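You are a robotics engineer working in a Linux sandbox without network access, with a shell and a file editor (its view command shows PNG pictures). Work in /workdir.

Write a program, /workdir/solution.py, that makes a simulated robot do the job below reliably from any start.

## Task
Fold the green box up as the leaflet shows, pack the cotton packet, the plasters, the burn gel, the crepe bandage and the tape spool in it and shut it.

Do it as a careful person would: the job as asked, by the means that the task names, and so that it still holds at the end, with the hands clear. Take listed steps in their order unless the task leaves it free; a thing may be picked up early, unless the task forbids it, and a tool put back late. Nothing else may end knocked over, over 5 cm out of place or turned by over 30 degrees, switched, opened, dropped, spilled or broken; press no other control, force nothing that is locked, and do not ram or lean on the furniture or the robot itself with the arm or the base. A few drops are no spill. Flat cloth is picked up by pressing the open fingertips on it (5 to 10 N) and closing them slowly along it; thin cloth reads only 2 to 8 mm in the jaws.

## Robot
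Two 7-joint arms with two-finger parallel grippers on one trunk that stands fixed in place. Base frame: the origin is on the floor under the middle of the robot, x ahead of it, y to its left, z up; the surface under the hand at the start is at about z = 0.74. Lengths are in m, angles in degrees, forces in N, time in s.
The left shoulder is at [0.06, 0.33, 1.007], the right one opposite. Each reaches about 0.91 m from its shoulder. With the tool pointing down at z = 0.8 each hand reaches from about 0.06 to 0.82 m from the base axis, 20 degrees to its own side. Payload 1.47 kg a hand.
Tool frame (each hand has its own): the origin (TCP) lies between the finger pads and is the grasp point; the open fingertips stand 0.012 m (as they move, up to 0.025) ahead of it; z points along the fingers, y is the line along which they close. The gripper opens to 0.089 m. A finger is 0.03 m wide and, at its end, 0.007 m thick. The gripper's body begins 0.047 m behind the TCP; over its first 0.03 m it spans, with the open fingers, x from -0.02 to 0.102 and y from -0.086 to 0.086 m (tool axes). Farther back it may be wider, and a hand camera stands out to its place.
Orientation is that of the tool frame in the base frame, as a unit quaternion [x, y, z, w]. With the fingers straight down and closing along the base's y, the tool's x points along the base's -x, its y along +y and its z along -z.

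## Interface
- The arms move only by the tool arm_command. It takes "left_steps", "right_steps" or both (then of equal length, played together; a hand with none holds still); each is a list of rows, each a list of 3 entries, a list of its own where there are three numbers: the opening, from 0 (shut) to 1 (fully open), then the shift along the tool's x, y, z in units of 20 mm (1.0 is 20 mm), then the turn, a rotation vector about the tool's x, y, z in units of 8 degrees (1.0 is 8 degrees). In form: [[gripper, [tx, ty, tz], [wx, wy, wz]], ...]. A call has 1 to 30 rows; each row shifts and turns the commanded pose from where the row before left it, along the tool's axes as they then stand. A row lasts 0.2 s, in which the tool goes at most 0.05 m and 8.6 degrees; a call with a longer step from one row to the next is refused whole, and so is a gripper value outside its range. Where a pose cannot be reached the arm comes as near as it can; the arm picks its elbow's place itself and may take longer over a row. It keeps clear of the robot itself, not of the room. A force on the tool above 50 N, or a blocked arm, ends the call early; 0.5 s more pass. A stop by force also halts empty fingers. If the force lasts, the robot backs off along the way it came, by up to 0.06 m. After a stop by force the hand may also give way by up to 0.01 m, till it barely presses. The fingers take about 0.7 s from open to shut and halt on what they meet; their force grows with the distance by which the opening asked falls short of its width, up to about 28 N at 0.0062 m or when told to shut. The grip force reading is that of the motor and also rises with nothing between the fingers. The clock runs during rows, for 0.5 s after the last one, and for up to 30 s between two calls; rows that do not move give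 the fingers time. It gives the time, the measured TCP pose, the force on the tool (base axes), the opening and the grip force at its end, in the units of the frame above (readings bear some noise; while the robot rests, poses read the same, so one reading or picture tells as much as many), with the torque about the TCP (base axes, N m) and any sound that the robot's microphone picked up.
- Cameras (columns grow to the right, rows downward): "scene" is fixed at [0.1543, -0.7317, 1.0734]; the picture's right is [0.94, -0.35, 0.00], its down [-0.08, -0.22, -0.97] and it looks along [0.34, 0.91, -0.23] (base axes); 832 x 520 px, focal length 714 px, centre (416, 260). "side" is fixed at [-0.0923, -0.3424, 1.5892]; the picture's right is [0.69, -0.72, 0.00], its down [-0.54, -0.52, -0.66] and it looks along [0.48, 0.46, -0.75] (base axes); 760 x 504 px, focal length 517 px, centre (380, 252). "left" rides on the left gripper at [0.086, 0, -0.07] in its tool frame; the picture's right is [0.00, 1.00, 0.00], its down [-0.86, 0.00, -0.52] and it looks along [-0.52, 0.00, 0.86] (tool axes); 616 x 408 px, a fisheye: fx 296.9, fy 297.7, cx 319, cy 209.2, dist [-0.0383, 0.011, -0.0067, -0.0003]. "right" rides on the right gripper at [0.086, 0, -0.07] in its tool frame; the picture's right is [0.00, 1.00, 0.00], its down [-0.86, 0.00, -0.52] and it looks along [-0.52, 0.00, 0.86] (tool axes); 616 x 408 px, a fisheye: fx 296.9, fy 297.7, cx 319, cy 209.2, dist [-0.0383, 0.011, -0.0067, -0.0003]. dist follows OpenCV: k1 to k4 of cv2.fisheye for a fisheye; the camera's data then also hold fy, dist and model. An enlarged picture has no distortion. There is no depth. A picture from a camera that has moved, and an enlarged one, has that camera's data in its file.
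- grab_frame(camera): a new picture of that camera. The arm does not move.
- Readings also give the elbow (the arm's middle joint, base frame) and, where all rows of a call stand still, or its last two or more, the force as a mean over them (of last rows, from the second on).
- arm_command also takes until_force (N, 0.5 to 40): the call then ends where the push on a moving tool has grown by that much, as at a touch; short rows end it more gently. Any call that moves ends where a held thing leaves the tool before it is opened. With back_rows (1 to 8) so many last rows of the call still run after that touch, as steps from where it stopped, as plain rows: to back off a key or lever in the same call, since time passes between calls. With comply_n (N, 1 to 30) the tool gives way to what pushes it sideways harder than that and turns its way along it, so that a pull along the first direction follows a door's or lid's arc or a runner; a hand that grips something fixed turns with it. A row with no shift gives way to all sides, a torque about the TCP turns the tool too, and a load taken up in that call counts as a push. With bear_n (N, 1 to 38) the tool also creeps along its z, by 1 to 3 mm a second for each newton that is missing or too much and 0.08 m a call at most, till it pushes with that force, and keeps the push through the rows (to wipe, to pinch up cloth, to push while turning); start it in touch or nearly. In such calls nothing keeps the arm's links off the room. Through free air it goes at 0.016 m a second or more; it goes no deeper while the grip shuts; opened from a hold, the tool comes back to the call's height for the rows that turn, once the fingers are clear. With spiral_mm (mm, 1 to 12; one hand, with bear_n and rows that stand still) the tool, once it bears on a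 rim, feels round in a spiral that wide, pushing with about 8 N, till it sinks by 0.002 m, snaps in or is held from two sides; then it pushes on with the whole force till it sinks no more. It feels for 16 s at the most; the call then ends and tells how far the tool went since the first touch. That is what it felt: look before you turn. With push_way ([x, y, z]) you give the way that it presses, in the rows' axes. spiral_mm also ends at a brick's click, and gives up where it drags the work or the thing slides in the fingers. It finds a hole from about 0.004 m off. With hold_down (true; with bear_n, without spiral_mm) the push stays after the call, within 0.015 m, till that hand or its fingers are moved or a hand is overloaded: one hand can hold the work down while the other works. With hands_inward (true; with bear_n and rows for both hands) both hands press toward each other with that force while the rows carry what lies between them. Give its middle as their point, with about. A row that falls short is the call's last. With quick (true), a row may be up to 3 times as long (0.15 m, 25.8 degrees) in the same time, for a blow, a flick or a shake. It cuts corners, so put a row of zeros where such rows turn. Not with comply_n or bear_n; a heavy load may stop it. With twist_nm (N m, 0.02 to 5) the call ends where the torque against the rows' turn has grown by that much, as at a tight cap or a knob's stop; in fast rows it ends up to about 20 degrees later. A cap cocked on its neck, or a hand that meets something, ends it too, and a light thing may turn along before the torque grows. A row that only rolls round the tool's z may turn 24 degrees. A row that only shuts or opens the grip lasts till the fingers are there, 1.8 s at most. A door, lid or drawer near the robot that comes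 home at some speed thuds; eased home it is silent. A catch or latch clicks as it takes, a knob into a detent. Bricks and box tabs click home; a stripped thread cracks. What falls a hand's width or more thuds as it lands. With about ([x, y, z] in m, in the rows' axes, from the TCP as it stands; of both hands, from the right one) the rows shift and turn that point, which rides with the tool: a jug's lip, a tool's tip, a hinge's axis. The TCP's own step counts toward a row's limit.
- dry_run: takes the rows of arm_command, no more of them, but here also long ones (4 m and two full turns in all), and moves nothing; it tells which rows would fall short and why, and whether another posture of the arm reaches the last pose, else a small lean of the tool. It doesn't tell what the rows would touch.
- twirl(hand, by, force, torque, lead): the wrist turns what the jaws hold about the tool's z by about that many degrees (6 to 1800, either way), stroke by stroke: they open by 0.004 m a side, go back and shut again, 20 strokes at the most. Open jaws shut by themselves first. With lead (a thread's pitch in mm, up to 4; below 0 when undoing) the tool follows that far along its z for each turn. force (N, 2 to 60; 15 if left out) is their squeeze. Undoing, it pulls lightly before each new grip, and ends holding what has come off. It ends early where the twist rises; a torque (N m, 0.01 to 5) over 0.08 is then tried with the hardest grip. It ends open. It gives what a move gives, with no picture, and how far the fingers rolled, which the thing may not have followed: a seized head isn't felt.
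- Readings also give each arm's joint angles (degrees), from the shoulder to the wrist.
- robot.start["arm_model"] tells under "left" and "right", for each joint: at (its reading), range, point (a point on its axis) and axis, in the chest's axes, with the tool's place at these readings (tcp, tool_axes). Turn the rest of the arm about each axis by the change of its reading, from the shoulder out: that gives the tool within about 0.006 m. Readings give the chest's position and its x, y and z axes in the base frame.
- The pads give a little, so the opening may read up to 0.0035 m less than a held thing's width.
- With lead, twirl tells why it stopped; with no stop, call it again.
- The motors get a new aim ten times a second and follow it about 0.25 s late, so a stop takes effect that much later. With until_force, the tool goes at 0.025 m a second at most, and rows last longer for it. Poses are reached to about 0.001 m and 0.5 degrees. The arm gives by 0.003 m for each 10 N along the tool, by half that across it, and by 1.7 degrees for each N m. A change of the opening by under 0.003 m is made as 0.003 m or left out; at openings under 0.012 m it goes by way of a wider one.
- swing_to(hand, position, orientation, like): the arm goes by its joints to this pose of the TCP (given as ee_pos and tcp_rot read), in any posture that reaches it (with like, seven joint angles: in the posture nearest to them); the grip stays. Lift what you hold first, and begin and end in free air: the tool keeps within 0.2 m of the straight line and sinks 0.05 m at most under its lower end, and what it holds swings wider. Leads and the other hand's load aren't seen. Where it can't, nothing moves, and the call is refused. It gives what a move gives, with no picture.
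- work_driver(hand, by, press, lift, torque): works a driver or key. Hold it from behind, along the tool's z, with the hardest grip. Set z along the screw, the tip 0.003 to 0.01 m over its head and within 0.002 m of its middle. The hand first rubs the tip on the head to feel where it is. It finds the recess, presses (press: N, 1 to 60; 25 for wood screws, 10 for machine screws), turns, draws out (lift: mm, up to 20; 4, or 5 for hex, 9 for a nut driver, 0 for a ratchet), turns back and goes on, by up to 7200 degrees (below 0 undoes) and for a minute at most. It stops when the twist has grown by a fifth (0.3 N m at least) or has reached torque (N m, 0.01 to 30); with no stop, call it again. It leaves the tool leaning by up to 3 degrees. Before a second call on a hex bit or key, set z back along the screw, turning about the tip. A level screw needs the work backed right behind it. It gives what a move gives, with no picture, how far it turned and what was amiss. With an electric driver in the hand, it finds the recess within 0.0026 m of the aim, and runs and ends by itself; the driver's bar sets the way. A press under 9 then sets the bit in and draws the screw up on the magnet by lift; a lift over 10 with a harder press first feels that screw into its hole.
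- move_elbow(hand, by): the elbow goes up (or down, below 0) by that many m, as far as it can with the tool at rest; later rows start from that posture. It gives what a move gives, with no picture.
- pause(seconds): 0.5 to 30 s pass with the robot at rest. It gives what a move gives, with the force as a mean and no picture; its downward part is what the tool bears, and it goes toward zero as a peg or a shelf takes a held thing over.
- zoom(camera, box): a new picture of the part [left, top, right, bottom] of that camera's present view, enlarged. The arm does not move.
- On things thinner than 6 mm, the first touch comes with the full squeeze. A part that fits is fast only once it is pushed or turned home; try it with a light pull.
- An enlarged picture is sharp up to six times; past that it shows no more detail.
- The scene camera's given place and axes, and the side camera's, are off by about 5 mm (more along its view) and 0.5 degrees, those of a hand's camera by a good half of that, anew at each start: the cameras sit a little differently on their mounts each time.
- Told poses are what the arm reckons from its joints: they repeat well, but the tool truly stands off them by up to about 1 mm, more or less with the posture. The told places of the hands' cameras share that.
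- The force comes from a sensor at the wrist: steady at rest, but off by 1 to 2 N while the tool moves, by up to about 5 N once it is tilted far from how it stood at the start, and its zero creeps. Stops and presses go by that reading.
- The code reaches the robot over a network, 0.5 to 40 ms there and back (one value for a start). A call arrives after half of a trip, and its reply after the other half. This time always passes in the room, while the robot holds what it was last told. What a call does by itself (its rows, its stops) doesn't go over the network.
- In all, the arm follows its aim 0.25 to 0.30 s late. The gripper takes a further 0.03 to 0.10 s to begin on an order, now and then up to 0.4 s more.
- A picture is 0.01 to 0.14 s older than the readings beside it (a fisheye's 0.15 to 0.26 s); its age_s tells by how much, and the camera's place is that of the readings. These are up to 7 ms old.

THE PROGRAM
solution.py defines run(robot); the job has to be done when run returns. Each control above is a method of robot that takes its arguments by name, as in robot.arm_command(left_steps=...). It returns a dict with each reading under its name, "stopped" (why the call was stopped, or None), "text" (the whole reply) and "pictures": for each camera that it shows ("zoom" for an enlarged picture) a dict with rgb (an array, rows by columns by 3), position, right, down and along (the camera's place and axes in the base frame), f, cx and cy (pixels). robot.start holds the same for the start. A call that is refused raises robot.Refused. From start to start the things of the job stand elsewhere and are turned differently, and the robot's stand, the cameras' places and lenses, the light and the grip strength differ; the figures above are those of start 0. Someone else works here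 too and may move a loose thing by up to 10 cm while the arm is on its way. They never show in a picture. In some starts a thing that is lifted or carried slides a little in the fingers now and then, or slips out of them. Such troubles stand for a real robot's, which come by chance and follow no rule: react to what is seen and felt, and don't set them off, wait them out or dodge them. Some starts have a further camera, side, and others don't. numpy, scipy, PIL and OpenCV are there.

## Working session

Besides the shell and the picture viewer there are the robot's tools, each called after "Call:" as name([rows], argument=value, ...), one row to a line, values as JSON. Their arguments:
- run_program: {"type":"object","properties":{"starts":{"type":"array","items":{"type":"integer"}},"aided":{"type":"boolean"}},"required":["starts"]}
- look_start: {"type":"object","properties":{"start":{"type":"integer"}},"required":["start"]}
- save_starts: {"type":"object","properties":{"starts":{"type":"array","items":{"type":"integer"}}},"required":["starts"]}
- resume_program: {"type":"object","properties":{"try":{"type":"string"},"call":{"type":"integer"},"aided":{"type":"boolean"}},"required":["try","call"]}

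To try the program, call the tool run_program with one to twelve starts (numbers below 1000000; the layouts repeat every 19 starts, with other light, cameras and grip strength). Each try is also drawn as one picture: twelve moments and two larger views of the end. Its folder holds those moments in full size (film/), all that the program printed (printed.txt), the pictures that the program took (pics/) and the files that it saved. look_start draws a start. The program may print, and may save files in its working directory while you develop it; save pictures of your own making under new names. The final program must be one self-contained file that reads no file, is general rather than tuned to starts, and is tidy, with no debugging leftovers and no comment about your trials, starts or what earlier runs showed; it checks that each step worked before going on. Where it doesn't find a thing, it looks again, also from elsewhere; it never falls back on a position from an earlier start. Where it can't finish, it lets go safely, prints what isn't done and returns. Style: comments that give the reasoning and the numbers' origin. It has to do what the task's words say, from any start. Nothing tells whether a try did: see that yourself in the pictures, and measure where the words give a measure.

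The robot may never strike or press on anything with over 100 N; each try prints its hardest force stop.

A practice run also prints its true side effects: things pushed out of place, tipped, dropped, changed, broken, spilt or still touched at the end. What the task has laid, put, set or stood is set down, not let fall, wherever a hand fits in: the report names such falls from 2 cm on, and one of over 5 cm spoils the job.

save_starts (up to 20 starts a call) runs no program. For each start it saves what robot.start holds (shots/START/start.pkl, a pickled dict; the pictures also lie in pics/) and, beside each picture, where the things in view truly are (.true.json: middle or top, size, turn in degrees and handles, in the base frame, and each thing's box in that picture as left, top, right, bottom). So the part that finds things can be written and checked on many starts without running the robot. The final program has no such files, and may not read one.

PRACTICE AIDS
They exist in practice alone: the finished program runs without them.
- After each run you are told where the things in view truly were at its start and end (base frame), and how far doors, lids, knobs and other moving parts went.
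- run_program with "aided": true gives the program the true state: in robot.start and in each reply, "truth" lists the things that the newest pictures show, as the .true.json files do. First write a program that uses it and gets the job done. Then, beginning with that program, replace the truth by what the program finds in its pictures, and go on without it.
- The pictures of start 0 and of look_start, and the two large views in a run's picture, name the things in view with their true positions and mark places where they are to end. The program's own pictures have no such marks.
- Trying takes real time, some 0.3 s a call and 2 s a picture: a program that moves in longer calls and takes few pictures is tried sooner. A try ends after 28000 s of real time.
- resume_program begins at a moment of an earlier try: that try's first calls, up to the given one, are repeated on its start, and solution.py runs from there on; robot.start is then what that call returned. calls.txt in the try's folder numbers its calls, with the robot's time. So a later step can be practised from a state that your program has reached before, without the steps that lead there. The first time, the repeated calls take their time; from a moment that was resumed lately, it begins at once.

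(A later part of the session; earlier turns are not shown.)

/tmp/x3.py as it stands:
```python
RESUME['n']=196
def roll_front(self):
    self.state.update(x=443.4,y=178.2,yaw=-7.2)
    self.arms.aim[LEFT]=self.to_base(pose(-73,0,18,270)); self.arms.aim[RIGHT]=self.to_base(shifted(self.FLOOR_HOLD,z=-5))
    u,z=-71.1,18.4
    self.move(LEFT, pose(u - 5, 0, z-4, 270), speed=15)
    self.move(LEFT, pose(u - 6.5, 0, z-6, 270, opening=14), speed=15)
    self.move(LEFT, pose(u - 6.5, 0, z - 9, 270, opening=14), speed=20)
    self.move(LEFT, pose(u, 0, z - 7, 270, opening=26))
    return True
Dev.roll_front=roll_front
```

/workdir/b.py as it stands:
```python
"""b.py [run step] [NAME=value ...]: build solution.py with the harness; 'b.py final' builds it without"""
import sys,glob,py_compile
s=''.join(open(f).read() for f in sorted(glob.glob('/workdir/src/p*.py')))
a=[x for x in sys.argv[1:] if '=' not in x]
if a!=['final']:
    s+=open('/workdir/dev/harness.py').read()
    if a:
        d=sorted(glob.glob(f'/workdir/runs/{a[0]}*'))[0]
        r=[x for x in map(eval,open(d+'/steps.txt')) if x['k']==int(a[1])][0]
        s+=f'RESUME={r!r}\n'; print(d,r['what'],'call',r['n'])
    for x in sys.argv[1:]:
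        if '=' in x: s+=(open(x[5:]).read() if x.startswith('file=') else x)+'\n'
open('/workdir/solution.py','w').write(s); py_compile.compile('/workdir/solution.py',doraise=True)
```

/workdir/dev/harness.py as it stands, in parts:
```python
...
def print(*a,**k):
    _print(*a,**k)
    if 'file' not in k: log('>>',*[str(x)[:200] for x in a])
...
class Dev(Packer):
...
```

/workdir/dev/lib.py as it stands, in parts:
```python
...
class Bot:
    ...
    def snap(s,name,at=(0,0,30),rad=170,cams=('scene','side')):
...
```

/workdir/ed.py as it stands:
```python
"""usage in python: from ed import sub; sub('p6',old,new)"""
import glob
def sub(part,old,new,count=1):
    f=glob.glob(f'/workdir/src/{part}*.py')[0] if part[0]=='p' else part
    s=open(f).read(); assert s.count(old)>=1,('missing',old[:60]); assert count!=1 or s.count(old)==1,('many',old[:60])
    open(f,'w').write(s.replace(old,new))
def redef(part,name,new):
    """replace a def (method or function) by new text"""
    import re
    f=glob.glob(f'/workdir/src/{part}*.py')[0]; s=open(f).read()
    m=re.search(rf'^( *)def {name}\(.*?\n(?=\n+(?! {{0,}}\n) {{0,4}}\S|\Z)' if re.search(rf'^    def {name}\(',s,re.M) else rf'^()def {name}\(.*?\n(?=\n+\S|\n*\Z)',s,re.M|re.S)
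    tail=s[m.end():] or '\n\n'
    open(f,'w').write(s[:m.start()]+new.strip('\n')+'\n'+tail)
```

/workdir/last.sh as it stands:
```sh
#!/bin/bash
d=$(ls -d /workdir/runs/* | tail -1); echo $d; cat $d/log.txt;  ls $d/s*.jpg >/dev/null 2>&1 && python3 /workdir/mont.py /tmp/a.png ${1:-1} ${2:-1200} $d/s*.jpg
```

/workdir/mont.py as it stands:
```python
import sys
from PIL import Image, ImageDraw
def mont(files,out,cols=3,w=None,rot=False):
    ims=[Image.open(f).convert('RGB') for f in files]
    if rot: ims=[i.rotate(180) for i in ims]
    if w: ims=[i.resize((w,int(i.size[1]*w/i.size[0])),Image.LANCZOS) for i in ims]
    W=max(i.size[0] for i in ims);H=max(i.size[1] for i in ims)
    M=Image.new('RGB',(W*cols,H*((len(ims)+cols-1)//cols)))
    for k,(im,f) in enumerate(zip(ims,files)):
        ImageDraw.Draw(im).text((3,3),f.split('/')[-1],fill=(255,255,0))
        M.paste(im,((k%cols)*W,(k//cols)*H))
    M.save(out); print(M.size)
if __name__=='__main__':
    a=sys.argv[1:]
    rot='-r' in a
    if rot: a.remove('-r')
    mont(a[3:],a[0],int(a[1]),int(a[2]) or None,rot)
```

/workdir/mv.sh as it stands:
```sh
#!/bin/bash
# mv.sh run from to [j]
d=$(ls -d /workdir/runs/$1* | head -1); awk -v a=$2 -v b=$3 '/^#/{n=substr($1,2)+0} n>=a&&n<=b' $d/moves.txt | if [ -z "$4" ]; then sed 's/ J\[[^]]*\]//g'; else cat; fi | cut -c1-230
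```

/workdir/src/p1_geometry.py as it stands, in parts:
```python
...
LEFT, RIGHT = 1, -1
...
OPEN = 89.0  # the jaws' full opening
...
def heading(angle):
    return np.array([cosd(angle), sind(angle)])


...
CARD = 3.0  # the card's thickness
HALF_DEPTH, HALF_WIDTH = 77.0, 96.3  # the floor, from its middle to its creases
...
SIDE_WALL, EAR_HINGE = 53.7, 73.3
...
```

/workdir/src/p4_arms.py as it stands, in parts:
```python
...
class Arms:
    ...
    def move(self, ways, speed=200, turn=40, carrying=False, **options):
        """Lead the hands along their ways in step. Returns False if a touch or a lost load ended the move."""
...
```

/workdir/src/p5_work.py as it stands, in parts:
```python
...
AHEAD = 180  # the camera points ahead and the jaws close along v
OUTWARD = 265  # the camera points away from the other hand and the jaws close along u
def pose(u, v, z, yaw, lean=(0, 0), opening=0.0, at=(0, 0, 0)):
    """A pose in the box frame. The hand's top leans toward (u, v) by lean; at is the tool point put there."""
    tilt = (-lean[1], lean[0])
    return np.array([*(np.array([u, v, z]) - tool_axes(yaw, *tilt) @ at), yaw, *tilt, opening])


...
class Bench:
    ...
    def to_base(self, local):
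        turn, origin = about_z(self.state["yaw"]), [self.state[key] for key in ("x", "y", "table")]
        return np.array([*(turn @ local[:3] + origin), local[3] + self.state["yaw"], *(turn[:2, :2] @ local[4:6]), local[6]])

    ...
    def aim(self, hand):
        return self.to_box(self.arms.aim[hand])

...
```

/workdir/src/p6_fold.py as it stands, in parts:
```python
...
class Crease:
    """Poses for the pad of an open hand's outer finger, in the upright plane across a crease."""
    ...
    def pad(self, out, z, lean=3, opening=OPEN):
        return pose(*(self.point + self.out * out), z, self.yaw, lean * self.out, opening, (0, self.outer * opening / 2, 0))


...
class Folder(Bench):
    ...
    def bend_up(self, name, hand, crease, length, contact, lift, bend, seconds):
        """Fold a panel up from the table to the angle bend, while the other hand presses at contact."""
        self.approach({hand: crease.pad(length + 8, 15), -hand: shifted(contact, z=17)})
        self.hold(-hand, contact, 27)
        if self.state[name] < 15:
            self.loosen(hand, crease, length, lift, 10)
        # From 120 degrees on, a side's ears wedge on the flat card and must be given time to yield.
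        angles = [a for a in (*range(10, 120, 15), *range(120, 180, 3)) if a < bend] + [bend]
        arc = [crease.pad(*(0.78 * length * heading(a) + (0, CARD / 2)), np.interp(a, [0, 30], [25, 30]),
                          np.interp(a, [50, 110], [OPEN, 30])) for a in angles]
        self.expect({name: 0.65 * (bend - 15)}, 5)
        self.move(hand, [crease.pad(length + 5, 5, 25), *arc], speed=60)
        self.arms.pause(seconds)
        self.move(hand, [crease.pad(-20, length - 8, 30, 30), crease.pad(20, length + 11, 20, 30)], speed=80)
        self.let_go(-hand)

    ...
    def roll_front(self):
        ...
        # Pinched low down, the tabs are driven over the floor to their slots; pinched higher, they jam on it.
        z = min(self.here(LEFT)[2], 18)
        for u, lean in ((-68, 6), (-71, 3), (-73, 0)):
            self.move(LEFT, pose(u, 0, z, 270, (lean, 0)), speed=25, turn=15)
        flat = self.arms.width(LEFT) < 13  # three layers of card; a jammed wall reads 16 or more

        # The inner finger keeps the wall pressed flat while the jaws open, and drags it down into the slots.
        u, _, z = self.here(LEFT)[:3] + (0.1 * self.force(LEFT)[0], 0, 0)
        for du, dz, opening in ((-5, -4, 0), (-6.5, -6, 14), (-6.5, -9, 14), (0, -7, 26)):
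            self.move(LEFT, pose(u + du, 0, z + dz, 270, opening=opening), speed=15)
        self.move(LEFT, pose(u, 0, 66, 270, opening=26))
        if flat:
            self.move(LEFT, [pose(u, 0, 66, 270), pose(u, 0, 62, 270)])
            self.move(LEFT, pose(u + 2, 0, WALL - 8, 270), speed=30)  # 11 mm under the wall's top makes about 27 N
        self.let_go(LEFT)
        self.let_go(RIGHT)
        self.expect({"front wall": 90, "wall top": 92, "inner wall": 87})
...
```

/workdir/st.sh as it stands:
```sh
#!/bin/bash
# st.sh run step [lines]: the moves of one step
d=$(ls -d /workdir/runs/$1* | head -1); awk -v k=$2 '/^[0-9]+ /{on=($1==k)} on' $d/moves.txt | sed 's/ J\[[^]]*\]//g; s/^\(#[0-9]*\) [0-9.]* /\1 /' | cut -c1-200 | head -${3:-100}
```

```bash
cd /workdir && python3 - <<'E'
from ed import *
sub('p6','((-5, -4, 0), (-6.5, -6, 14), (-6.5, -9, 14), (0, -7, 26))','((-6, -4, 0), (-7.5, -6, 14), (-7.5, -9, 14), (0, -7, 26))')
E
./st.sh 093_start29 2 42; ./st.sh 093_start12 1 45
```

```text
2 raising the left side #30 t41
#31 L [0,113.8,89.7] F [0.1,0.1,0.3] g88.5/0.1 R [1,-55.3,90.2] F [-0.2,-0.5,0.6] g0.0/23.0 
  look 34 [404,201,-12] q0.94 err [-0.6,0.2,0.3]
#35 L [-0.3,114.3,17.7] F [0,-0.2,0] g88.5/0.0 R [-0.2,-55,19.9] F [0,-0.2,0.2] g0.0/22.5 
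#36 R [0.7,-53,8.1] F [-2.6,-3.5,14.8] g0.0/21.5 
#37 R [0.6,-53,8] F [-3.4,-4.9,23.5] g0.0/21.9 
#38 R [0.6,-53.1,8.2] F [-1,-1.1,23.6] g0.0/21.9 
#39 R [0.6,-53,8.1] F [-0.8,-2.4,26.8] g0.0/21.6 
#40 L [0.2,105.4,5.8] F [0.5,12.2,-0.5] g89.3/1.4 other [-1,-2.9,27.2] LS=4 
#41 L [-0.1,105.4,5.9] F [1.6,8.6,-0.7] g89.3/1.4 other [-1.1,-2.8,27.3] 
#42 L [0.1,104.4,12.1] F [0.8,11.6,-0.7] g89.3/1.1 other [-1.2,-2.8,27.4] LS=10 
#43 L [0.1,102.1,20.6] F [0.6,10.3,-0.4] g89.3/1.1 other [-1.1,-3,27.3] LS=20 
#44 L [0.1,98,28.9] F [0.1,9.7,1] g89.3/0.8 other [-1.1,-2.8,27.3] LS=30 
#45 L [0.2,91.9,36.8] F [-0.1,9.9,2.9] g89.3/2.1 other [-1,-2.7,26.9] LS=41 
#46 L [-0.5,112.9,11.1] F [0,0,0.1] g88.5/0.0 other [-1,-2.7,27.2] LS=15 
#47 L [0.3,76.9,54.1] F [0.3,0.9,-0.5] g30.4/0.7 LS=78 box [404,184,1,-10] row 13 (right hand): the force on the tool passed its limit
>> Trouble with raising the left side: stopped in row 13 (right hand): the force on the tool passed its limit at 50 N (the readings are from after the stop); the commanded pose is now the measured one
#48 L [0,76.2,54.1] F [0.5,1.1,0] g42.9/0.2 LS=66 box [404,180,0,-10] 
#49 R [1.4,-53.7,8.8] F [0.7,-0.2,2.3] g11.8/0.1 box [402,179,0,-10] 
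#50 L [0.1,77.1,219.4] F [0.2,-0.2,-0.4] g42.6/0.0 LS=48 
#51 R [1.1,-54,219] F [0.4,0.3,-0.1] g12.2/0.0 
#52 L [18,94.4,208.7] F [-0.2,0,-0.1] g42.6/0.2 
#53 R [82.4,-219,207.2] F [-0.1,0.3,-0.7] g12.2/0.0 
#54 L [-0.2,112.9,90.3] F [0.1,0.1,0.2] g88.9/0.1 R [1.2,-55,89.8] F [-0.4,-0.3,0.6] g0.0/22.4 
#58 L [21.3,73.8,219.6] F [-0.2,0.5,-0.1] g88.9/0.0 R [78.6,-200.3,219.8] F [-0.3,-0.2,-0.3] g88.5/0.1 
  look 61 [401,180,-11] q0.99 err [-0.6,1.3,-0.6] LS=49(48)
>> Trouble with raising the left side: the box has been moved
#62 L [22,94.9,219.6] F [-0.4,-0.2,0.3] g88.9/0.0 
#63 R [73.5,-180.4,219.4] F [-0.2,0,0] g88.5/0.0 
#64 L [22,94.9,219.6] F [-0.5,-0.2,-0.1] g88.9/0.1 
#65 R [73.6,-180.3,220.9] F [0,-0.1,0] g88.5/0.1 
#66 R [77.1,-199.6,219.7] F [0,-0.4,0.1] g88.5/0.0 
#67 L [18.5,114.6,219.8] F [-0.6,-0.2,-0.1] g88.9/0.0 
#68 L [159.6,50.6,90.2] F [0.2,0.4,0.1] g0.0/22.6 R [-20.2,-121.6,90.1] F [0.3,-0.3,0.1] g0.0/21.9 
  look 71 [400,180,-11] q0.92 err [-1.2,1.1,-0.5] LS=71
#72 L [160,49.9,15.4] F [0.2,0.4,0] g0.0/22.4 R [-19.4,-119.8,15.5] F [-0.2,0.7,0] g0.0/21.4 
#73 L [160.2,50.3,2.8] F [-1.1,0.4,3.9] g0.0/21.8 
#74 L [160.7,50.2,2.7] F [-2.1,0.1,7.3] g0.0/22.1 
#75 other [-1.7,0.2,7.3] R [-19.3,-119.5,2.9] F [0.2,-0.5,3.9] g0.0/22.0 
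#76 other [-1.7,0.3,7.2] R [-19.3,-119.5,2.8] F [-1.7,-3.4,9.4] g0.0/22.0 
#77 other [-1.7,0.4,7.4] R [-19.3,-119.4,2.9] F [1.3,0.7,5.4] g0.0/21.8 
#78 other [-1.7,0.4,7.4] R [-19.2,-119.4,2.8] F [-1.2,-0.9,9.2] g0.0/21.9 
1 bringing the blank into reach #14 t23
#15 L [160.2,50.3,89.4] F [0,0.2,0] g0.0/18.6 R [-20,-119.9,90.4] F [0,0.2,0.2] g0.0/17.4 
  look 18 [415,166,14] q0.98 err [-0.4,0,0.2]
#19 L [159.1,49.9,14.9] F [0.3,0.8,-0.9] g0.0/18.5 R [-20.1,-119.8,14.1] F [-0.1,0.7,0.2] g0.0/16.7 
#20 L [160,50.1,3.1] F [-1,0.1,4.1] g0.0/17.0 
#21 L [160,50.1,3] F [-2.4,0.7,7.6] g0.0/16.6 
#22 other [-1.9,0.6,7.3] R [-20.1,-119.6,2.6] F [-0.6,-0.2,3.7] g0.0/17.0 
#23 other [-2,0.6,6.8] R [-20.1,-119.6,2.5] F [-4.2,-2.4,10.2] g0.0/16.7 
#24 other [-2.1,0.7,7.4] R [-20.1,-119.7,2.6] F [1.6,0.3,5.6] g0.0/17.0 
#25 L [160.6,51.9,2.8] F [-0.4,2.6,7.3] g0.0/16.7 R [-21.4,-120.4,2.8] F [1.9,-0.2,4.5] g0.0/16.7 box [403,186,0,-5] 
#26 L [159.9,51.5,27.9] F [0,0.2,-0.1] g0.0/18.8 other [1.6,-0.3,4.9] 
#27 R [-21.9,-120.4,27.6] F [-0.1,0.3,0.3] g0.0/17.2 
#28 L [160.7,51.9,91.1] F [0.1,0.2,-0.2] g0.0/18.7 R [-22.5,-120.4,90.3] F [-0.3,0.2,0.1] g0.0/16.7 
  look 31 [403,187,-5] q0.99 err [-0.4,0.4,0.1]
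>> Not right yet: bringing the blank into reach.
#32 L [159,49.7,90.4] F [0.2,0,-0.2] g0.0/18.7 R [-19.7,-119.5,90.6] F [-0.2,0,0.2] g0.0/16.7 
  look 35 [402,187,-5] q0.98 err [-0.6,0.3,0.1]
#36 L [160.3,49.9,15.1] F [0,0.1,-0.2] g0.0/18.4 R [-20.1,-120.6,15.1] F [0.2,0.1,0.3] g0.0/17.2 
#37 L [160.8,49.7,3] F [-1.4,0.7,3.8] g0.0/17.1 
#38 L [160.9,49.7,2.9] F [-2.2,0.3,7.7] g0.0/17.2 
#39 other [-1.9,0.3,7.1] R [-20.5,-120.6,2.8] F [-0.9,-1.8,4.9] g0.0/17.0 
#40 other [-1.9,0.4,7.3] R [-20.4,-120.6,2.7] F [-1.3,-2.1,8.2] g0.0/16.9 
#41 L [161.5,52.7,2.8] F [-1.8,2.2,7.1] g0.0/17.2 R [-18.3,-121.5,2.6] F [2.3,-2.5,7.4] g0.0/16.7 box [403,196,0,-10] 
#42 L [161.8,52.6,28.7] F [0.1,0.1,-0.2] g0.0/18.7 other [2,-2,7.2] 
#43 R [-19.2,-122.4,27.4] F [0,0.5,0.2] g0.0/16.9 
#44 L [162.2,52.7,91.3] F [0,0.2,0.1] g0.0/18.4 R [-19.2,-121,90.6] F [0,0.2,0] g0.0/17.1 
  look 47 [401,197,-10] q0.98 err [-0.6,-0.1,0.1]
>> Not right yet: bringing the blank into reach.
#48 L [160.1,49.9,90.7] F [0.4,0,0] g0.0/18.7 R [-20.4,-120.4,90] F [-0.1,0.1,0.1] g0.0/16.2 
  look 51 [401,197,-10] q0.98 err [-0.5,0,0.1]
#52 L [159.5,49.5,14.9] F [-0.2,0.1,0.1] g0.0/18.7 R [-20,-119.5,15.4] F [0.4,0.2,0.4] g0.0/17.1 
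#53 L [160.4,49.6,2.8] F [-1.7,0.1,4.3] g0.0/17.0 
#54 L [160.3,49.6,2.7] F [-2.4,0.4,7.3] g0.0/17.0 
#55 other [-2.4,0.4,7.1] R [-20.3,-119.9,2.7] F [-0.1,-1.6,4] g0.0/17.0 
#56 other [-2.2,0.4,7.1] R [-20.3,-120,2.6] F [-0.8,-2.3,7.7] g0.0/17.3 
#57 L [160.6,51.1,3] F [-1.2,2.1,6.2] g0.0/16.8 R [-17.8,-120.1,2.6] F [1.9,-2.7,6.7] g0.0/17.2 box [402,202,0,-12] 
#58 L [160.7,50.1,26.7] F [-0.5,0.4,-0.5] g0.0/18.0 other [1.5,-2.7,7.2] 
#59 R [-18.3,-120,27.3] F [0.2,-0.4,-0.2] g0.0/17.2 
#60 L [161.7,50.7,89.4] F [-0.3,0.1,-0.3] g0.0/19.1 R [-18.6,-120.5,90.4] F [0.2,-0.3,-0.2] g0.0/16.7 
  look 63 [401,203,-13] q0.98 err [-0.5,0.6,-0.5]
```

```bash
cd /workdir && grep -H "passed its limit" runs/0[6-9]*/moves.txt | grep '#' | sed 's/ J\[[^]]*\]//g' | cut -c1-220; sed -n 44,50p runs/093_start29/calls.txt | cut -c1-250; ./mv.sh 093_start29 45 47 j; ./mv.sh 093_start30 46 52 j
```

```text
runs/076_start9/moves.txt:#72 104.9 other [-1.6,0.5,3.5] R [0.1,-49.8,33.3] F [0.8,0.2,3.6] g30.4/0.1 RS=131 box [414,212,0,-16] row 17 (left hand): the force on the tool passed its limit 
runs/081_start8/moves.txt:#412 594.0 R [-11.2,-5.2,18.1] F [-0.1,0.2,-0.2] g27.6/7.8 row 18 (right hand): the force on the tool passed its limit
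runs/083_start14/moves.txt:#88 120.0 R [1.4,-49.3,34.2] F [0.4,-0.5,2.2] g30.7/0.0 RS=130 box [413,215,0,-16] row 17 (left hand): the force on the tool passed its limit 
runs/083_start6/moves.txt:#71 103.4 R [1.2,-50.2,34.2] F [0.1,-1.7,2.4] g30.4/0.0 RS=130 box [405,212,0,-15] row 17 (left hand): the force on the tool passed its limit 
runs/083_start7/moves.txt:#70 102.1 R [1.3,-49.7,33.4] F [-0.2,-1.4,3] g30.8/0.0 RS=124 box [407,213,0,-14] row 17 (left hand): the force on the tool passed its limit 
runs/084_start6/moves.txt:#55 103.5 other [-1.6,0.4,3.8] R [-0.1,-49.5,32.2] F [0,-0.8,2.6] g30.1/0.0 LS=92 LFE=-35 LBE=-35 RS=135 RFE=-4 RBE=-4 box [404,210,0,-15] row 17 (left hand): the force on the tool passed its li
runs/093_start29/moves.txt:#47 62.3 L [0.3,76.9,54.1] F [0.3,0.9,-0.5] g30.4/0.7 LS=78 box [404,184,1,-10] row 13 (right hand): the force on the tool passed its limit
runs/093_start34/moves.txt:#239 323.6 L [-78.1,-0.8,35.2] F [-0.3,0,0.3] g36.4/9.1 R [56.3,-25.8,23.8] F [0.1,-0.1,-0.2] g0.0/22.7 box [446,181,0,-7] row 5 (left hand): the force on the tool passed its limit a
44 56.3 s arm_command
45 57.3 s arm_command
46 59.2 s arm_command
47 62.3 s arm_command
48 63.6 s arm_command
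49 64.5 s arm_command
50 66.9 s arm_command
#45 57.3 L [0.2,91.9,36.8] F [-0.1,9.9,2.9] g89.3/2.1 J[26,1,-21,150,6,29,-12] other [-1,-2.7,26.9] J[68,30,-12,119,50,16,108] LS=41 
#46 59.2 L [-0.5,112.9,11.1] F [0,0,0.1] g88.5/0.0 J[24,7,-21,150,13,25,-21] other [-1,-2.7,27.2] J[68,30,-12,119,50,16,108] LS=15 
#47 62.3 L [0.3,76.9,54.1] F [0.3,0.9,-0.5] g30.4/0.7 J[11,4,-19,142,38,52,-48] LS=78 box [404,184,1,-10] row 13 (right hand): the force on the tool passed its limit
>> Trouble with raising the left side: stopped in row 13 (right hand): the force on the tool passed its limit at 50 N (the readings are from after the stop); the commanded pose is now the measured one
#46 58.8 L [0.2,92.9,35] F [-1.4,10.9,3.4] g89.3/0.2 J[30,3,-24,148,7,30,-15] other [-0.5,-1.5,26.4] J[60,29,-4,121,42,12,117] LS=39 
#47 60.8 L [-0.8,114,10.1] F [-0.3,0,-0.1] g88.9/0.1 J[27,9,-23,147,15,26,-24] other [-0.6,-1.8,27] J[60,29,-4,121,42,11,117] LS=15 
#48 67.2 L [1.2,53.2,25.8] F [-4.5,13.5,10.7] g32.4/4.7 J[18,10,-20,141,44,49,-51] other [-0.2,-2.1,26.6] J[60,29,-4,121,42,12,118] LS=147 LFE=-28 LBE=-28 
#50 79.5 L [-0.5,103.2,69.3] F [-0.2,0.3,0.8] g29.9/0.0 J[17,1,-23,141,25,49,-39] other [-0.6,-3.3,27.5] J[60,29,-4,121,42,12,118] LS=92 
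#51 81.8 R [0.8,-55.8,32.8] F [0,-0.1,0.2] g0.0/20.4 J[64,25,-9,121,37,17,122] 
#52 83.0 L [-0.3,103.6,90.6] F [-0.3,0.6,0.6] g29.9/0.1 J[17,-2,-23,140,23,52,-36] R [1.3,-55.6,90.2] F [-0.1,0,0.1] g0.0/20.3 J[68,18,-14,121,29,24,130] 
  look 55 [408,199,-15] q0.95 err [-1.7,1.3,-0] LS=109(92) LFE=-30(-30) LBE=-33(-30)
3 raising the right side #55 t84
```

```bash
cd /workdir && python3 - <<'E'
L=[eval(l) for l in open('/workdir/runs/093_start29/looks.txt')]
open('/tmp/x3.py','w').write('''RESUME['n']=46
def raise_side(self,hand):
    self.state.update(x=404,y=201,yaw=-12)
    crease=Crease((0, hand * HALF_WIDTH), hand * 90, hand * AHEAD); length=SIDE_WALL
    self.arms.aim[LEFT]=self.to_base(crease.pad(length + 7, 8)); self.arms.aim[RIGHT]=self.to_base(pose(0, -55, -3, -hand * OUTWARD, (0, -hand * 21)))
    self.move(hand,crease.pad(length + 5, 5, 25),speed=60)
    for a in range(10,120,15):
        self.move(hand,crease.pad(*(0.78 * length * heading(a) + (0, CARD / 2)), np.interp(a, [0, 30], [25, 30]),np.interp(a, [50, 110], [OPEN, 30])),speed=60)
        if a in (10,55): self.snap(str(a),rad=130)
    return True
Dev.raise_side=raise_side
''')
E
python3 b.py 093_start29 2 TRIES=1 STOP_AFTER=2 file=/tmp/x3.py
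```

```text
/workdir/runs/093_start29 raising the left side call 30
```

Call:
resume_program(try="093_start29", call=46, aided=true)

```text
start 29: the program ran to its end; ended at 69 s after 17 calls; force stops 0; side effects: aid box is still touched; aid box left side is still touched; picture: runs/098_start29/film.png
truly, at the start (base frame, m): green box middle [0.422, 0.195, 0.741], turned -94.0 degrees; cotton packet middle [0.523, -0.044, 0.761], turned -83.0 degrees; green box inside top [0.423, 0.195, 0.743], turned -94.0 degrees; plasters middle [0.441, -0.133, 0.759], turned -97.0 degrees; burn gel middle [0.333, -0.084, 0.76], turned -87.0 degrees; crepe bandage middle [0.522, -0.14, 0.761], turned -91.0 degrees; tape spool middle [0.427, -0.035, 0.758], turned -91.0 degrees; green box front wall middle [0.319, 0.203, 0.741], turned to -0.0 degrees (shut 90.0, open 0.0); green box left side middle [0.431, 0.318, 0.741], turned to 0.0 degrees (shut 90.0, open 0.0); green box back wall middle [0.525, 0.188, 0.741], turned to -0.0 degrees (shut 90.0, open 0.0); green box wall top middle [0.289, 0.205, 0.741], turned to -0.0 degrees (shut 90.0, open 0.0); goods board middle [0.431, -0.085, 0.744], turned -91.0 degrees; green box left front ear middle [0.328, 0.326, 0.741], turned to -0.0 degrees (shut 90.0, open 0.0); green box right side middle [0.413, 0.073, 0.741], turned to 0.0 degrees (shut 90.0, open 0.0); green box inner wall middle [0.26, 0.207, 0.741], turned to -0.0 degrees (shut 90.0, open 0.0); green box left back ear middle [0.533, 0.311, 0.741], turned to 0.0 degrees (shut 90.0, open 0.0)
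truly, at the end (base frame, m): green box middle [0.405, 0.202, 0.741], turned -102.0 degrees; cotton packet middle [0.523, -0.044, 0.761], turned -83.0 degrees; green box inside top [0.407, 0.202, 0.743], turned -102.0 degrees; plasters middle [0.441, -0.133, 0.759], turned -97.0 degrees; burn gel middle [0.333, -0.084, 0.76], turned -87.0 degrees; crepe bandage middle [0.522, -0.14, 0.761], turned -91.0 degrees; tape spool middle [0.427, -0.035, 0.758], turned -91.0 degrees; green box left side middle [0.423, 0.286, 0.766], turned to 113.4 degrees (shut 90.0, open 0.0); green box right side middle [0.38, 0.081, 0.742], turned to 0.2 degrees (shut 90.0, open 0.0); green box left front ear middle [0.322, 0.307, 0.766], turned to 0.0 degrees (shut 90.0, open 0.0); green box left back ear middle [0.523, 0.266, 0.766], turned to 0.0 degrees (shut 90.0, open 0.0); green box right front ear middle [0.28, 0.102, 0.742], turned to 0.0 degrees (shut 90.0, open 0.0); green box right back ear middle [0.481, 0.061, 0.742], turned to 0.0 degrees (shut 90.0, open 0.0); green box front wall middle [0.304, 0.223, 0.742], turned to 0.0 degrees (shut 90.0, open 0.0); green box back wall middle [0.506, 0.181, 0.742], turned to 0.0 degrees (shut 90.0, open 0.0); green box wall top middle [0.275, 0.229, 0.742], turned to -0.0 degrees (shut 90.0, open 0.0)
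truly, parts that move: green box front wall turns from 90 (shut) to 0 (open) degrees: -0 at the start, -0 to -0 on the way, 0 at the end; green box left side turns from 90 (shut) to 0 (open) degrees: 0 at the start, 0 to 113.4 on the way, 113.4 at the end; green box back wall turns from 90 (shut) to 0 (open) degrees: -0 at the start, -0 to -0 on the way, 0 at the end; green box wall top turns from 90 (shut) to 0 (open) degrees: -0 at the start, -0 to -0 on the way, -0 at the end; green box left front ear turns from 90 (shut) to 0 (open) degrees: -0 at the start, -0 to -0 on the way, 0 at the end; green box right side turns from 90 (shut) to 0 (open) degrees: 0 at the start, 0 to 0.2 on the way, 0.2 at the end; green box inner wall turns from 90 (shut) to 0 (open) degrees: -0 at the start, -0 to -0 on the way, -0 at the end; green box left back ear turns from 90 (shut) to 0 (open) degrees: 0 at the start, 0 to 0 on the way, 0 at the end
```

```bash
cd /workdir && ./st.sh 098 2 | head -16; ./last.sh >/dev/null
```

```text
2 raising the left side #46 t59
#47 L [-1.3,115.7,25] F [0.1,0.2,-0.2] g88.5/0.0 other [-1.3,-3.9,28.9] LS=15 box [405,202,0,-12] 
#48 L [-1.3,100.5,30.4] F [0.7,4.3,0] g88.9/1.4 other [-0.8,-2.8,27.5] LS=24 
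#53 L [-1.7,96.4,40.8] F [0.7,1.2,-2.2] g88.9/0.5 other [-1,-2.8,27.2] LS=35 
#54 L [-1.9,90.9,51] F [0.5,1.6,-2.8] g88.9/0.6 other [-1,-3,27.9] LS=46 
#55 L [-1.9,84.6,56.5] F [0.5,1.6,-3.1] g84.0/0.9 other [-1.1,-3.1,28.2] LS=58 
#60 L [-1.1,81.8,58.3] F [0.7,2.8,-3.3] g69.5/1.2 other [-1,-2.9,27.8] LS=71 
#61 L [-1.1,77.7,57.6] F [0.3,2.7,-2] g55.1/1.6 other [-0.9,-3.1,28.1] LS=85 
#62 L [-0.5,72.9,55.1] F [-0.6,2.8,1.4] g39.5/0.8 other [-0.6,-3,28.1] LS=100 
#63 L [-0.2,67.5,49.2] F [0,2.1,2.8] g30.0/0.6 other [-0.9,-3,28.1] LS=113 
end 63 real 29
```

```bash
cd /workdir && python3 - <<'E'
import glob,re,numpy as np
for d in sorted(glob.glob('runs/0[789]*')):
    try: M=open(d+'/moves.txt').read().split('\n')
    except: continue
    if not any(l.startswith('1 bring') for l in M): continue
    k=0; out=[]; boxes=[]; prev=''
    for i,l in enumerate(M):
        if m:=re.match(r'(\d+) \w',l): k=int(m[1])
        if 'moved' in l and '>>' not in l and k<19: out.append((k,l.strip()))
        if m:=re.search(r'box (\[.*?\])',l):
            b=np.array(eval(m[1]),float)
            if boxes and np.abs(b-boxes[-1])[:2].max()>8 and k not in(1,4,11,14,18): out.append((k,l[:5],(b-boxes[-1]).tolist()))
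            if boxes and k==0: out.append((k,(b-boxes[-1]).tolist()))
            boxes.append(b)
    print(d[5:],out[:4])
E
```

```text
070_start2 [(1, 'moved green box [16,48,0] 0')]
071_start2 [(1, 'moved green box [20,48,0] 0'), (4, 'moved green box [32,-26,0] 0'), (11, 'moved green box [-182,15,0] 0'), (13, 'moved green box [-27,1,0] 0')]
074_start2 [(8, '#172 ', [9.0, -2.0, 1.0, 0.0])]
074_start3 []
074_start4 []
076_start10 [(10, 'moved cotton packet [-32,-25,0] 0'), (10, '#230 ', [18.0, 25.0, -41.0, -41.0])]
076_start5 []
076_start6 [(10, '#232 ', [20.0, 23.0, -42.0, -41.0])]
076_start7 [(10, '#233 ', [11.0, 23.0, -42.0, -42.0])]
076_start8 []
076_start9 [(3, '#72 1', [6.0, 10.0, 0.0, -1.0]), (3, '#74 1', [9.0, 25.0, 1.0, -2.0])]
083_start10 [(26, '#466 ', [-14.0, 0.0, 0.0, 0.0]), (26, '#474 ', [-13.0, 8.0, 0.0, 8.0]), (26, '#482 ', [-3.0, 126.0, 0.0, -33.0])]
083_start11 [(26, '#479 ', [-14.0, 0.0, -1.0, 0.0]), (26, '#488 ', [-9.0, 5.0, 0.0, 5.0]), (26, '#496 ', [24.0, 191.0, 0.0, -89.0]), (26, '#504 ', [-13.0, 4.0, 0.0, 5.0])]
083_start12 []
083_start13 [(26, '#489 ', [-13.0, 3.0, 0.0, -1.0]), (26, '#505 ', [-74.0, -45.0, 0.0, 1.0])]
083_start14 [(3, '#88 1', [6.0, 13.0, 0.0, -1.0]), (3, '#90 1', [8.0, 24.0, 1.0, -2.0]), (3, '#108 ', [-16.0, -26.0, -1.0, 2.0])]
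083_start15 [(26, '#494 ', [-9.0, 0.0, -1.0, 0.0]), (26, '#502 ', [-12.0, 8.0, 1.0, 7.0]), (26, '#510 ', [17.0, 133.0, 0.0, -74.0])]
083_start6 [(3, '#71 1', [4.0, 12.0, 0.0, 0.0]), (3, '#73 1', [8.0, 25.0, 1.0, -2.0]), (3, '#90 1', [-10.0, -26.0, 0.0, 2.0])]
083_start7 [(3, '#70 1', [6.0, 15.0, 0.0, -1.0]), (3, '#72 1', [6.0, 22.0, 1.0, -1.0]), (3, '#90 1', [-9.0, -25.0, -1.0, 0.0]), (26, '#509 ', [-18.0, 1.0, 0.0, 0.0])]
093_start12 []
093_start16 []
093_start17 []
093_start18 []
093_start26 []
093_start29 [(2, '#47 6', [0.0, -17.0, 0.0, 2.0]), (2, '#79 1', [1.0, 21.0, 1.0, -3.0])]
093_start30 []
093_start34 [(10, '#240 ', [31.0, -4.0, 1.0, 1.0])]
```

```bash
cd /workdir && python3 - <<'E'
from ed import *
sub('p6','''        arc = [crease.pad(*(0.78 * length * heading(a) + (0, CARD / 2)), np.interp(a, [0, 30], [25, 30]),
                          np.interp(a, [50, 110], [OPEN, 30])) for a in angles]
''','''        # While the panel is still flat its edge would lock on the pad, so the tip only works inward as it rises.
        arc = [crease.pad(*(np.interp(a, [10, 45], [0.91, 0.78]) * length * heading(a) + (0, CARD / 2)),
                          np.interp(a, [0, 30], [25, 30]), np.interp(a, [50, 110], [OPEN, 30])) for a in angles]
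''')
sub('p6','tries=4','tries=6')
E
./st.sh 093_start16 24 45 | cut -c1-150; ./st.sh 093_start29 24 60 | cut -c1-150 | grep -v '^#.*g88'
```

```text
24 packing the tape spool #462 t673
#463 R [59.1,-265.3,200.2] F [-0.4,-0.1,0] g87.4/0.0 
#464 R [59.8,-264.6,199.4] F [-0.3,-0.1,0.2] g87.4/0.0 
#465 R [59.8,-264.9,200.3] F [-0.4,0,0] g87.4/0.1 
  search 93 [387.9,-66.2,-190]
#468 R [-3.1,-221.7,99.6] F [0,0.4,-0.2] g87.4/0.1 
  hover 91 [388.3,-65.8,-190]
#471 R [-2.7,-221.4,68.3] F [0.1,0.1,-0.1] g73.6/0.1 
#472 R [-2.8,-221.1,9.3] F [0.1,-0.1,0.9] g73.6/0.4 row 17 (right hand): the force on the tool changed by as mu
#473 R [-2.1,-222,14.9] F [0.1,0,-0.3] g47.9/18.4 
   moved tape spool [4,51,36] 0
#474 R [0.5,-170.6,51.1] F [0,0.2,0.1] g47.9/18.3 
  look 477 [394,157,-0] q0.89 err [2.6,1.7,-0.3] BW=43(38)
  held 67 [2.7,-0.2]
   moved tape spool [7,46,-46] 0
#479 R [0.3,-150.1,74.1] F [0.6,0,0.2] g45.2/0.0 row 2 (right hand): the held thing left the tool; the comma
>> Trouble with packing the tape spool: it slipped out of the fingers
#480 L [-48.2,236.6,205.6] F [0.3,-0.1,0.2] g41.6/0.1 
#481 R [0,-150.3,74.9] F [0.2,0,0.1] g57.1/0.0 
#482 L [-48.3,236.6,265] F [0.2,-0.2,0.1] g41.6/0.0 
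#483 R [0,-150.7,264.8] F [-0.1,0,0.1] g57.1/0.0 
#484 L [45.1,134.2,252.7] F [0.1,0,0.3] g41.6/0.1 
#485 R [47,-186.7,255.1] F [-0.3,0.1,0] g57.1/0.1 
#486 L [0.1,238.8,216.2] F [0.2,-0.1,0.1] g88.8/0.0 
#487 R [-0.1,-1.4,130.6] F [0.6,0,-0.3] g88.8/0.2 
  stowed? cotton packet 85 [-1.5,8,-180.2]
  stowed? plasters 101 [-1.6,-11.9,-180.7]
  stowed? burn gel 96 [0.2,-1.6,-170.1]
  stowed? crepe bandage 92 [-0.5,-1.1,-189.7]
#490 R [57.8,-265,199.1] F [0.3,-0.3,0.1] g88.8/0.1 
#491 R [57.6,-266.5,199.9] F [0,-0.3,0.3] g88.8/0.1 
#492 R [57.3,-266.5,199.7] F [-0.1,0.1,-0.1] g88.8/0.0 
  search 84 [403.8,26.1,-190]
#495 R [9.8,-132.3,99.8] F [0.2,0.1,0.4] g88.8/0.1 
  hover 51 [399.8,35.3,-190]
>> Trouble with packing the tape spool: it is no longer where it was
#498 L [0.8,238,217.3] F [-0.1,-0.1,0] g88.8/0.0 
#499 R [9.7,-132.3,99.6] F [0.1,0.4,-0.1] g88.8/0.0 
#500 L [1.1,237.5,266.7] F [0.1,0,0.1] g88.8/0.0 
#501 R [9.8,-133,265.4] F [0.1,-0.1,-0.4] g88.8/0.0 
#502 L [45.6,133.1,264.7] F [-0.1,-0.5,0.1] g88.8/0.0 
#503 R [46.9,-187.4,264.9] F [-0.2,0,-0.3] g88.8/0.0 
#504 L [-0.1,239.9,213.9] F [0.3,0.3,0.1] g88.8/0.1 
#505 R [-1.2,0.5,130.7] F [0.4,0.1,0.5] g88.8/0.0 
  stowed? cotton packet 85 [-1.4,8,-180.1]
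24 packing the tape spool #567 t819
  search 94 [426.3,-33.9,-190]
  hover 94 [426.7,-34.9,-190]
#576 R [36.7,-189.7,66.7] F [0.5,-0.2,0.1] g74.1/0.0 
#577 R [37.3,-190.3,9.1] F [0.7,0,1] g74.1/0.1 row 16 (right hand): the force on the tool changed by as mu
#578 R [36.4,-189.6,14.7] F [0.2,-0.6,-0.2] g47.9/18.3 
   moved tape spool [-52,31,-1] 0
#579 R [-0.7,-170.1,51.3] F [0.1,-0.1,0] g44.5/0.0 row 12 (right hand): the held thing left the tool; the comm
>> Trouble with packing the tape spool: it slipped out of the fingers
#580 L [-39.6,237.8,253.4] F [-0.3,-0.2,0.3] g54.3/0.0 
#581 R [-0.7,-170.3,51.1] F [0.2,-0.2,-0.1] g56.2/0.0 
#582 L [-39.7,237.7,253.6] F [0.1,-0.3,0.2] g54.3/0.0 
#583 R [-0.5,-170.5,254.3] F [0,-0.3,-0.1] g56.2/0.1 
#584 L [47.3,135.1,243.7] F [-0.2,0.1,0.1] g54.3/0.0 
#585 R [49.9,-185.4,244.4] F [0.2,-0.3,0] g56.2/0.0 
  stowed? cotton packet 83 [2,9.4,-180]
  stowed? plasters 97 [0.4,-10.9,-178.9]
  stowed? burn gel 99 [0.4,1.9,-169.6]
  stowed? crepe bandage 90 [5.3,2.5,-189.6]
  search 90 [373,-2.8,-190]
  hover 89 [373.8,-3.8,-190]
#598 R [-16.5,-159,68.1] F [0.3,0.2,0.2] g74.1/0.1 
#599 R [-15.2,-159.5,8.9] F [0.1,-0.3,0.6] g74.1/0.7 row 16 (right hand): the force on the tool changed by as mu
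#600 R [-17,-159,15] F [0.1,0.1,-0.1] g47.5/18.1 
   moved tape spool [0,-1,65] 0
#601 R [-17.3,-159.2,79.7] F [-0.2,0.4,-0.5] g47.5/18.4 
  look 604 [392,156,0] q0.95 err [-0.5,-0.1,0.2] RW=100(93)
  held 87 [-0.4,-2.4]
   moved tape spool [62,111,-6] 1
#606 R [42.5,-49.1,74.1] F [0.6,0.2,-0.1] g47.5/18.7 
   moved tape spool [0,1,-66] 0
#607 R [42.9,-48.3,7.7] F [0.1,-0.1,0.7] g47.1/18.4 row 18 (right hand): the force on the tool changed by as mu
#608 R [42.6,-48.6,8.5] F [0.4,1.3,2] g52.4/0.1 
#609 R [42.6,-49.1,100.8] F [-0.1,-0.1,0] g52.4/0.1 
#610 R [0,-0.9,130.5] F [0,-0.2,-0.2] g87.8/0.1 
  stowed? cotton packet 84 [2,8.6,-180.5]
  stowed? plasters 95 [-0.6,-11.5,-180.4]
  stowed? burn gel 99 [0.4,1,-170.2]
  stowed? crepe bandage 89 [5.7,0.5,-190.2]
  stowed? tape spool 95 [-0.2,-0.4,-190.2]
```

```bash
cd /workdir && for s in 18 29; do ./st.sh 093_start$s 23 62 | cut -c1-130 | grep -v 'g8[89]' | grep -v 'stowed? [cpb][olu]' ; done
```

```text
23 packing the crepe bandage #438 t624
  search 76 [459.1,-184.4,-190]
  hover 71 [460.2,-177.1,-190]
#447 R [69.3,-332.7,67.4] F [0.1,0.1,-0.2] g67.9/0.0 
#448 R [69.9,-332.5,9.1] F [0,0,0.2] g67.9/0.1 row 16 (right hand): the force on the tool changed by as mu
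#449 R [69.4,-333.5,22.1] F [0,0.2,-0.3] g37.1/2.9 
   moved crepe bandage [-63,173,36] 0
#450 R [0.3,-167.5,58.4] F [0.3,-0.3,-0.4] g37.1/3.0 
  look 453 [392,155,-0] q0.87 err [0.5,-0.4,-0.1]
  held 74 [10.7,2.1]
   moved crepe bandage [0,18,22] 0
#455 R [-0.1,-148.2,80.4] F [0.1,-0.1,-0.6] g37.1/3.1 
   moved crepe bandage [47,197,2] 0
#456 R [46.2,49,82.2] F [0.1,-0.1,-0.4] g37.1/2.8 
   moved crepe bandage [1,0,-64] 0
#457 R [46.9,48.8,17] F [-0.1,0.1,-0.4] g37.1/2.5 box [393,156,0,-1] row 18 (right hand): the force on the tool changed by as mu
#458 R [46.9,49,17.3] F [0,0.2,0.1] g44.1/0.1 
#459 R [46.2,48.7,100.3] F [-0.2,0.2,-0.4] g44.1/0.1 
  stowed? crepe bandage 93 [7.1,1.3,-189.9]
>> Not right yet: packing the crepe bandage.
  stowed? crepe bandage 93 [6.9,1.5,-189.9]
  search 12 [369.5,83.2,-190]
  search 93 [444.6,204.8,-190]
  hover 94 [445.6,205.7,-190]
#477 R [54.5,51.1,67.3] F [-0.4,0,0.5] g52.2/0.2 
#478 R [53.6,51.2,10] F [-0.3,0,0.3] g52.2/0.1 row 15 (right hand): the force on the tool changed by as mu
#479 R [56.8,-264.5,200.3] F [-0.2,0.2,0.1] g87.8/0.0 
#480 R [59.1,-264.6,199.4] F [-0.4,0.2,0.1] g87.8/0.0 
#481 R [58.3,-264,200.5] F [0.1,-0.2,0.1] g87.8/0.1 
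  search 12 [368.6,83.3,-190]
#484 R [-0.3,-0.2,129.8] F [0,0.1,0.3] g87.8/0.0 
  search 93 [445.2,205.4,-190]
#487 R [53.6,50.3,98.3] F [-0.2,0.2,0] g87.8/0.0 
  hover 95 [446,205.8,-190]
#490 R [54.9,52,68] F [0.2,-0.3,0.1] g48.6/0.0 
#491 R [54.5,51.7,51.7] F [0.7,-0.1,0.3] g48.6/0.0 row 6 (right hand): the force on the tool changed by as muc
  search 12 [369.4,83.5,-190]
  search 94 [444.9,205.3,-190]
  hover 91 [445.4,206.6,-190]
23 packing the crepe bandage #492 t695
  search 88 [522.3,-139.4,-190]
  hover 71 [522.6,-133.3,-190]
#501 R [131.3,-288.1,67.5] F [-0.1,-0.2,-0.4] g68.0/0.0 
#502 R [131.7,-288.1,9.2] F [-0.3,-0.1,0.5] g68.0/0.1 row 16 (right hand): the force on the tool changed by as mu
#503 R [131.3,-288.9,22.1] F [0.2,0,-0.1] g36.9/3.1 
   moved crepe bandage [-126,130,35] 0
#504 R [-1.1,-167.4,57.8] F [0,-0.2,-0.1] g36.9/3.2 
  look 507 [391,155,-0] q0.99 err [-0.7,0.4,-0.4] RW=100(93)
  held 70 [9.5,1.4]
   moved crepe bandage [0,20,23] 0
#509 R [-0.8,-147.3,81] F [0,-0.1,-0.3] g36.9/3.1 
   moved crepe bandage [47,197,-1] 0
#510 R [45.6,49.3,79.7] F [-0.2,-0.1,0] g36.9/3.5 
   moved crepe bandage [0,-1,-63] 0
#511 R [45.7,49.2,16] F [-0.2,-0.2,0] g37.2/3.0 row 18 (right hand): the force on the tool changed by as mu
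#512 R [45.5,49.1,15.4] F [0,-0.1,-0.3] g43.7/0.0 
#513 R [45.7,48.5,100.3] F [0,-0.1,-0.5] g43.7/0.0 
#514 R [-0.2,0.2,129.9] F [0.1,-0.1,-0.3] g87.0/0.0 
  stowed? crepe bandage 89 [5.3,1.7,-189.6]
>> Not right yet: packing the crepe bandage.
#517 R [-0.1,0.2,130] F [0,0.2,0.1] g87.0/0.1 
  stowed? crepe bandage 89 [5.3,1.7,-189.6]
#520 R [60.8,-264.1,200.5] F [-0.2,-0.2,0] g87.0/0.1 
#521 R [60.5,-264.2,200.2] F [-0.3,-0.1,0] g87.0/0.0 
#522 R [60.1,-264.9,199.1] F [0.1,0.2,0] g87.0/0.0 
  search 12 [554.1,-81.5,-190]
#525 R [-0.9,-0.3,131.4] F [0,-0.4,0] g87.0/0.0 
  search 89 [442.9,205.9,-190]
#528 R [50.7,50.4,100.1] F [0,0.3,0.3] g87.0/0.1 
  hover 89 [444.5,206.3,-190]
#531 R [53.1,51.3,68.3] F [0.4,0.2,0] g51.3/0.1 
#532 R [52.7,51.1,11.9] F [-0.1,-0.2,-0.2] g51.3/0.0 row 14 (right hand): the force on the tool changed by as mu
#533 R [61.1,-265.1,200.8] F [0.2,0.2,-0.1] g87.8/0.0 
#534 R [60.5,-264.9,199.7] F [0.3,0.2,-0.3] g87.8/0.0 
#535 R [60.7,-265,200] F [0.3,0,-0.1] g87.8/0.1 
  search 10 [557,-130.2,-190]
#538 R [-0.2,0.5,129.3] F [-0.3,0.2,0.2] g87.8/0.1 
  search 90 [442.8,206.4,-190]
#541 R [52.2,51.4,100.2] F [-0.2,-0.7,0.2] g87.8/0.1 
  hover 94 [445.2,206,-190]
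#544 R [53.6,51.3,67.5] F [-0.1,0.5,0] g48.6/0.2 
#545 R [54.5,50.9,52.3] F [0.1,-0.3,1.2] g48.6/0.1 LBE=88 row 5 (right hand): the force on the tool changed by as muc
#546 R [57.2,-264.9,199] F [-0.1,0.5,0] g86.6/0.0 
#547 R [60.3,-264.6,200.1] F [0,0.4,-0.3] g86.6/0.0 
#548 R [60.2,-264.6,200] F [0.1,-0.3,0.2] g86.6/0.1 
  search 12 [553.6,-80.5,-190]
#551 R [0.5,-0.3,128.4] F [-0.3,0.3,-0.3] g86.6/0.0 
  search 90 [443,206.5,-190]
#554 R [50.3,49.7,100.5] F [0,0.1,0.1] g86.6/0.1 
#555 R [52.1,51.1,98.9] F [0.2,0,-0.2] g86.6/0.2 
  hover 86 [445,207.5,-190]
```

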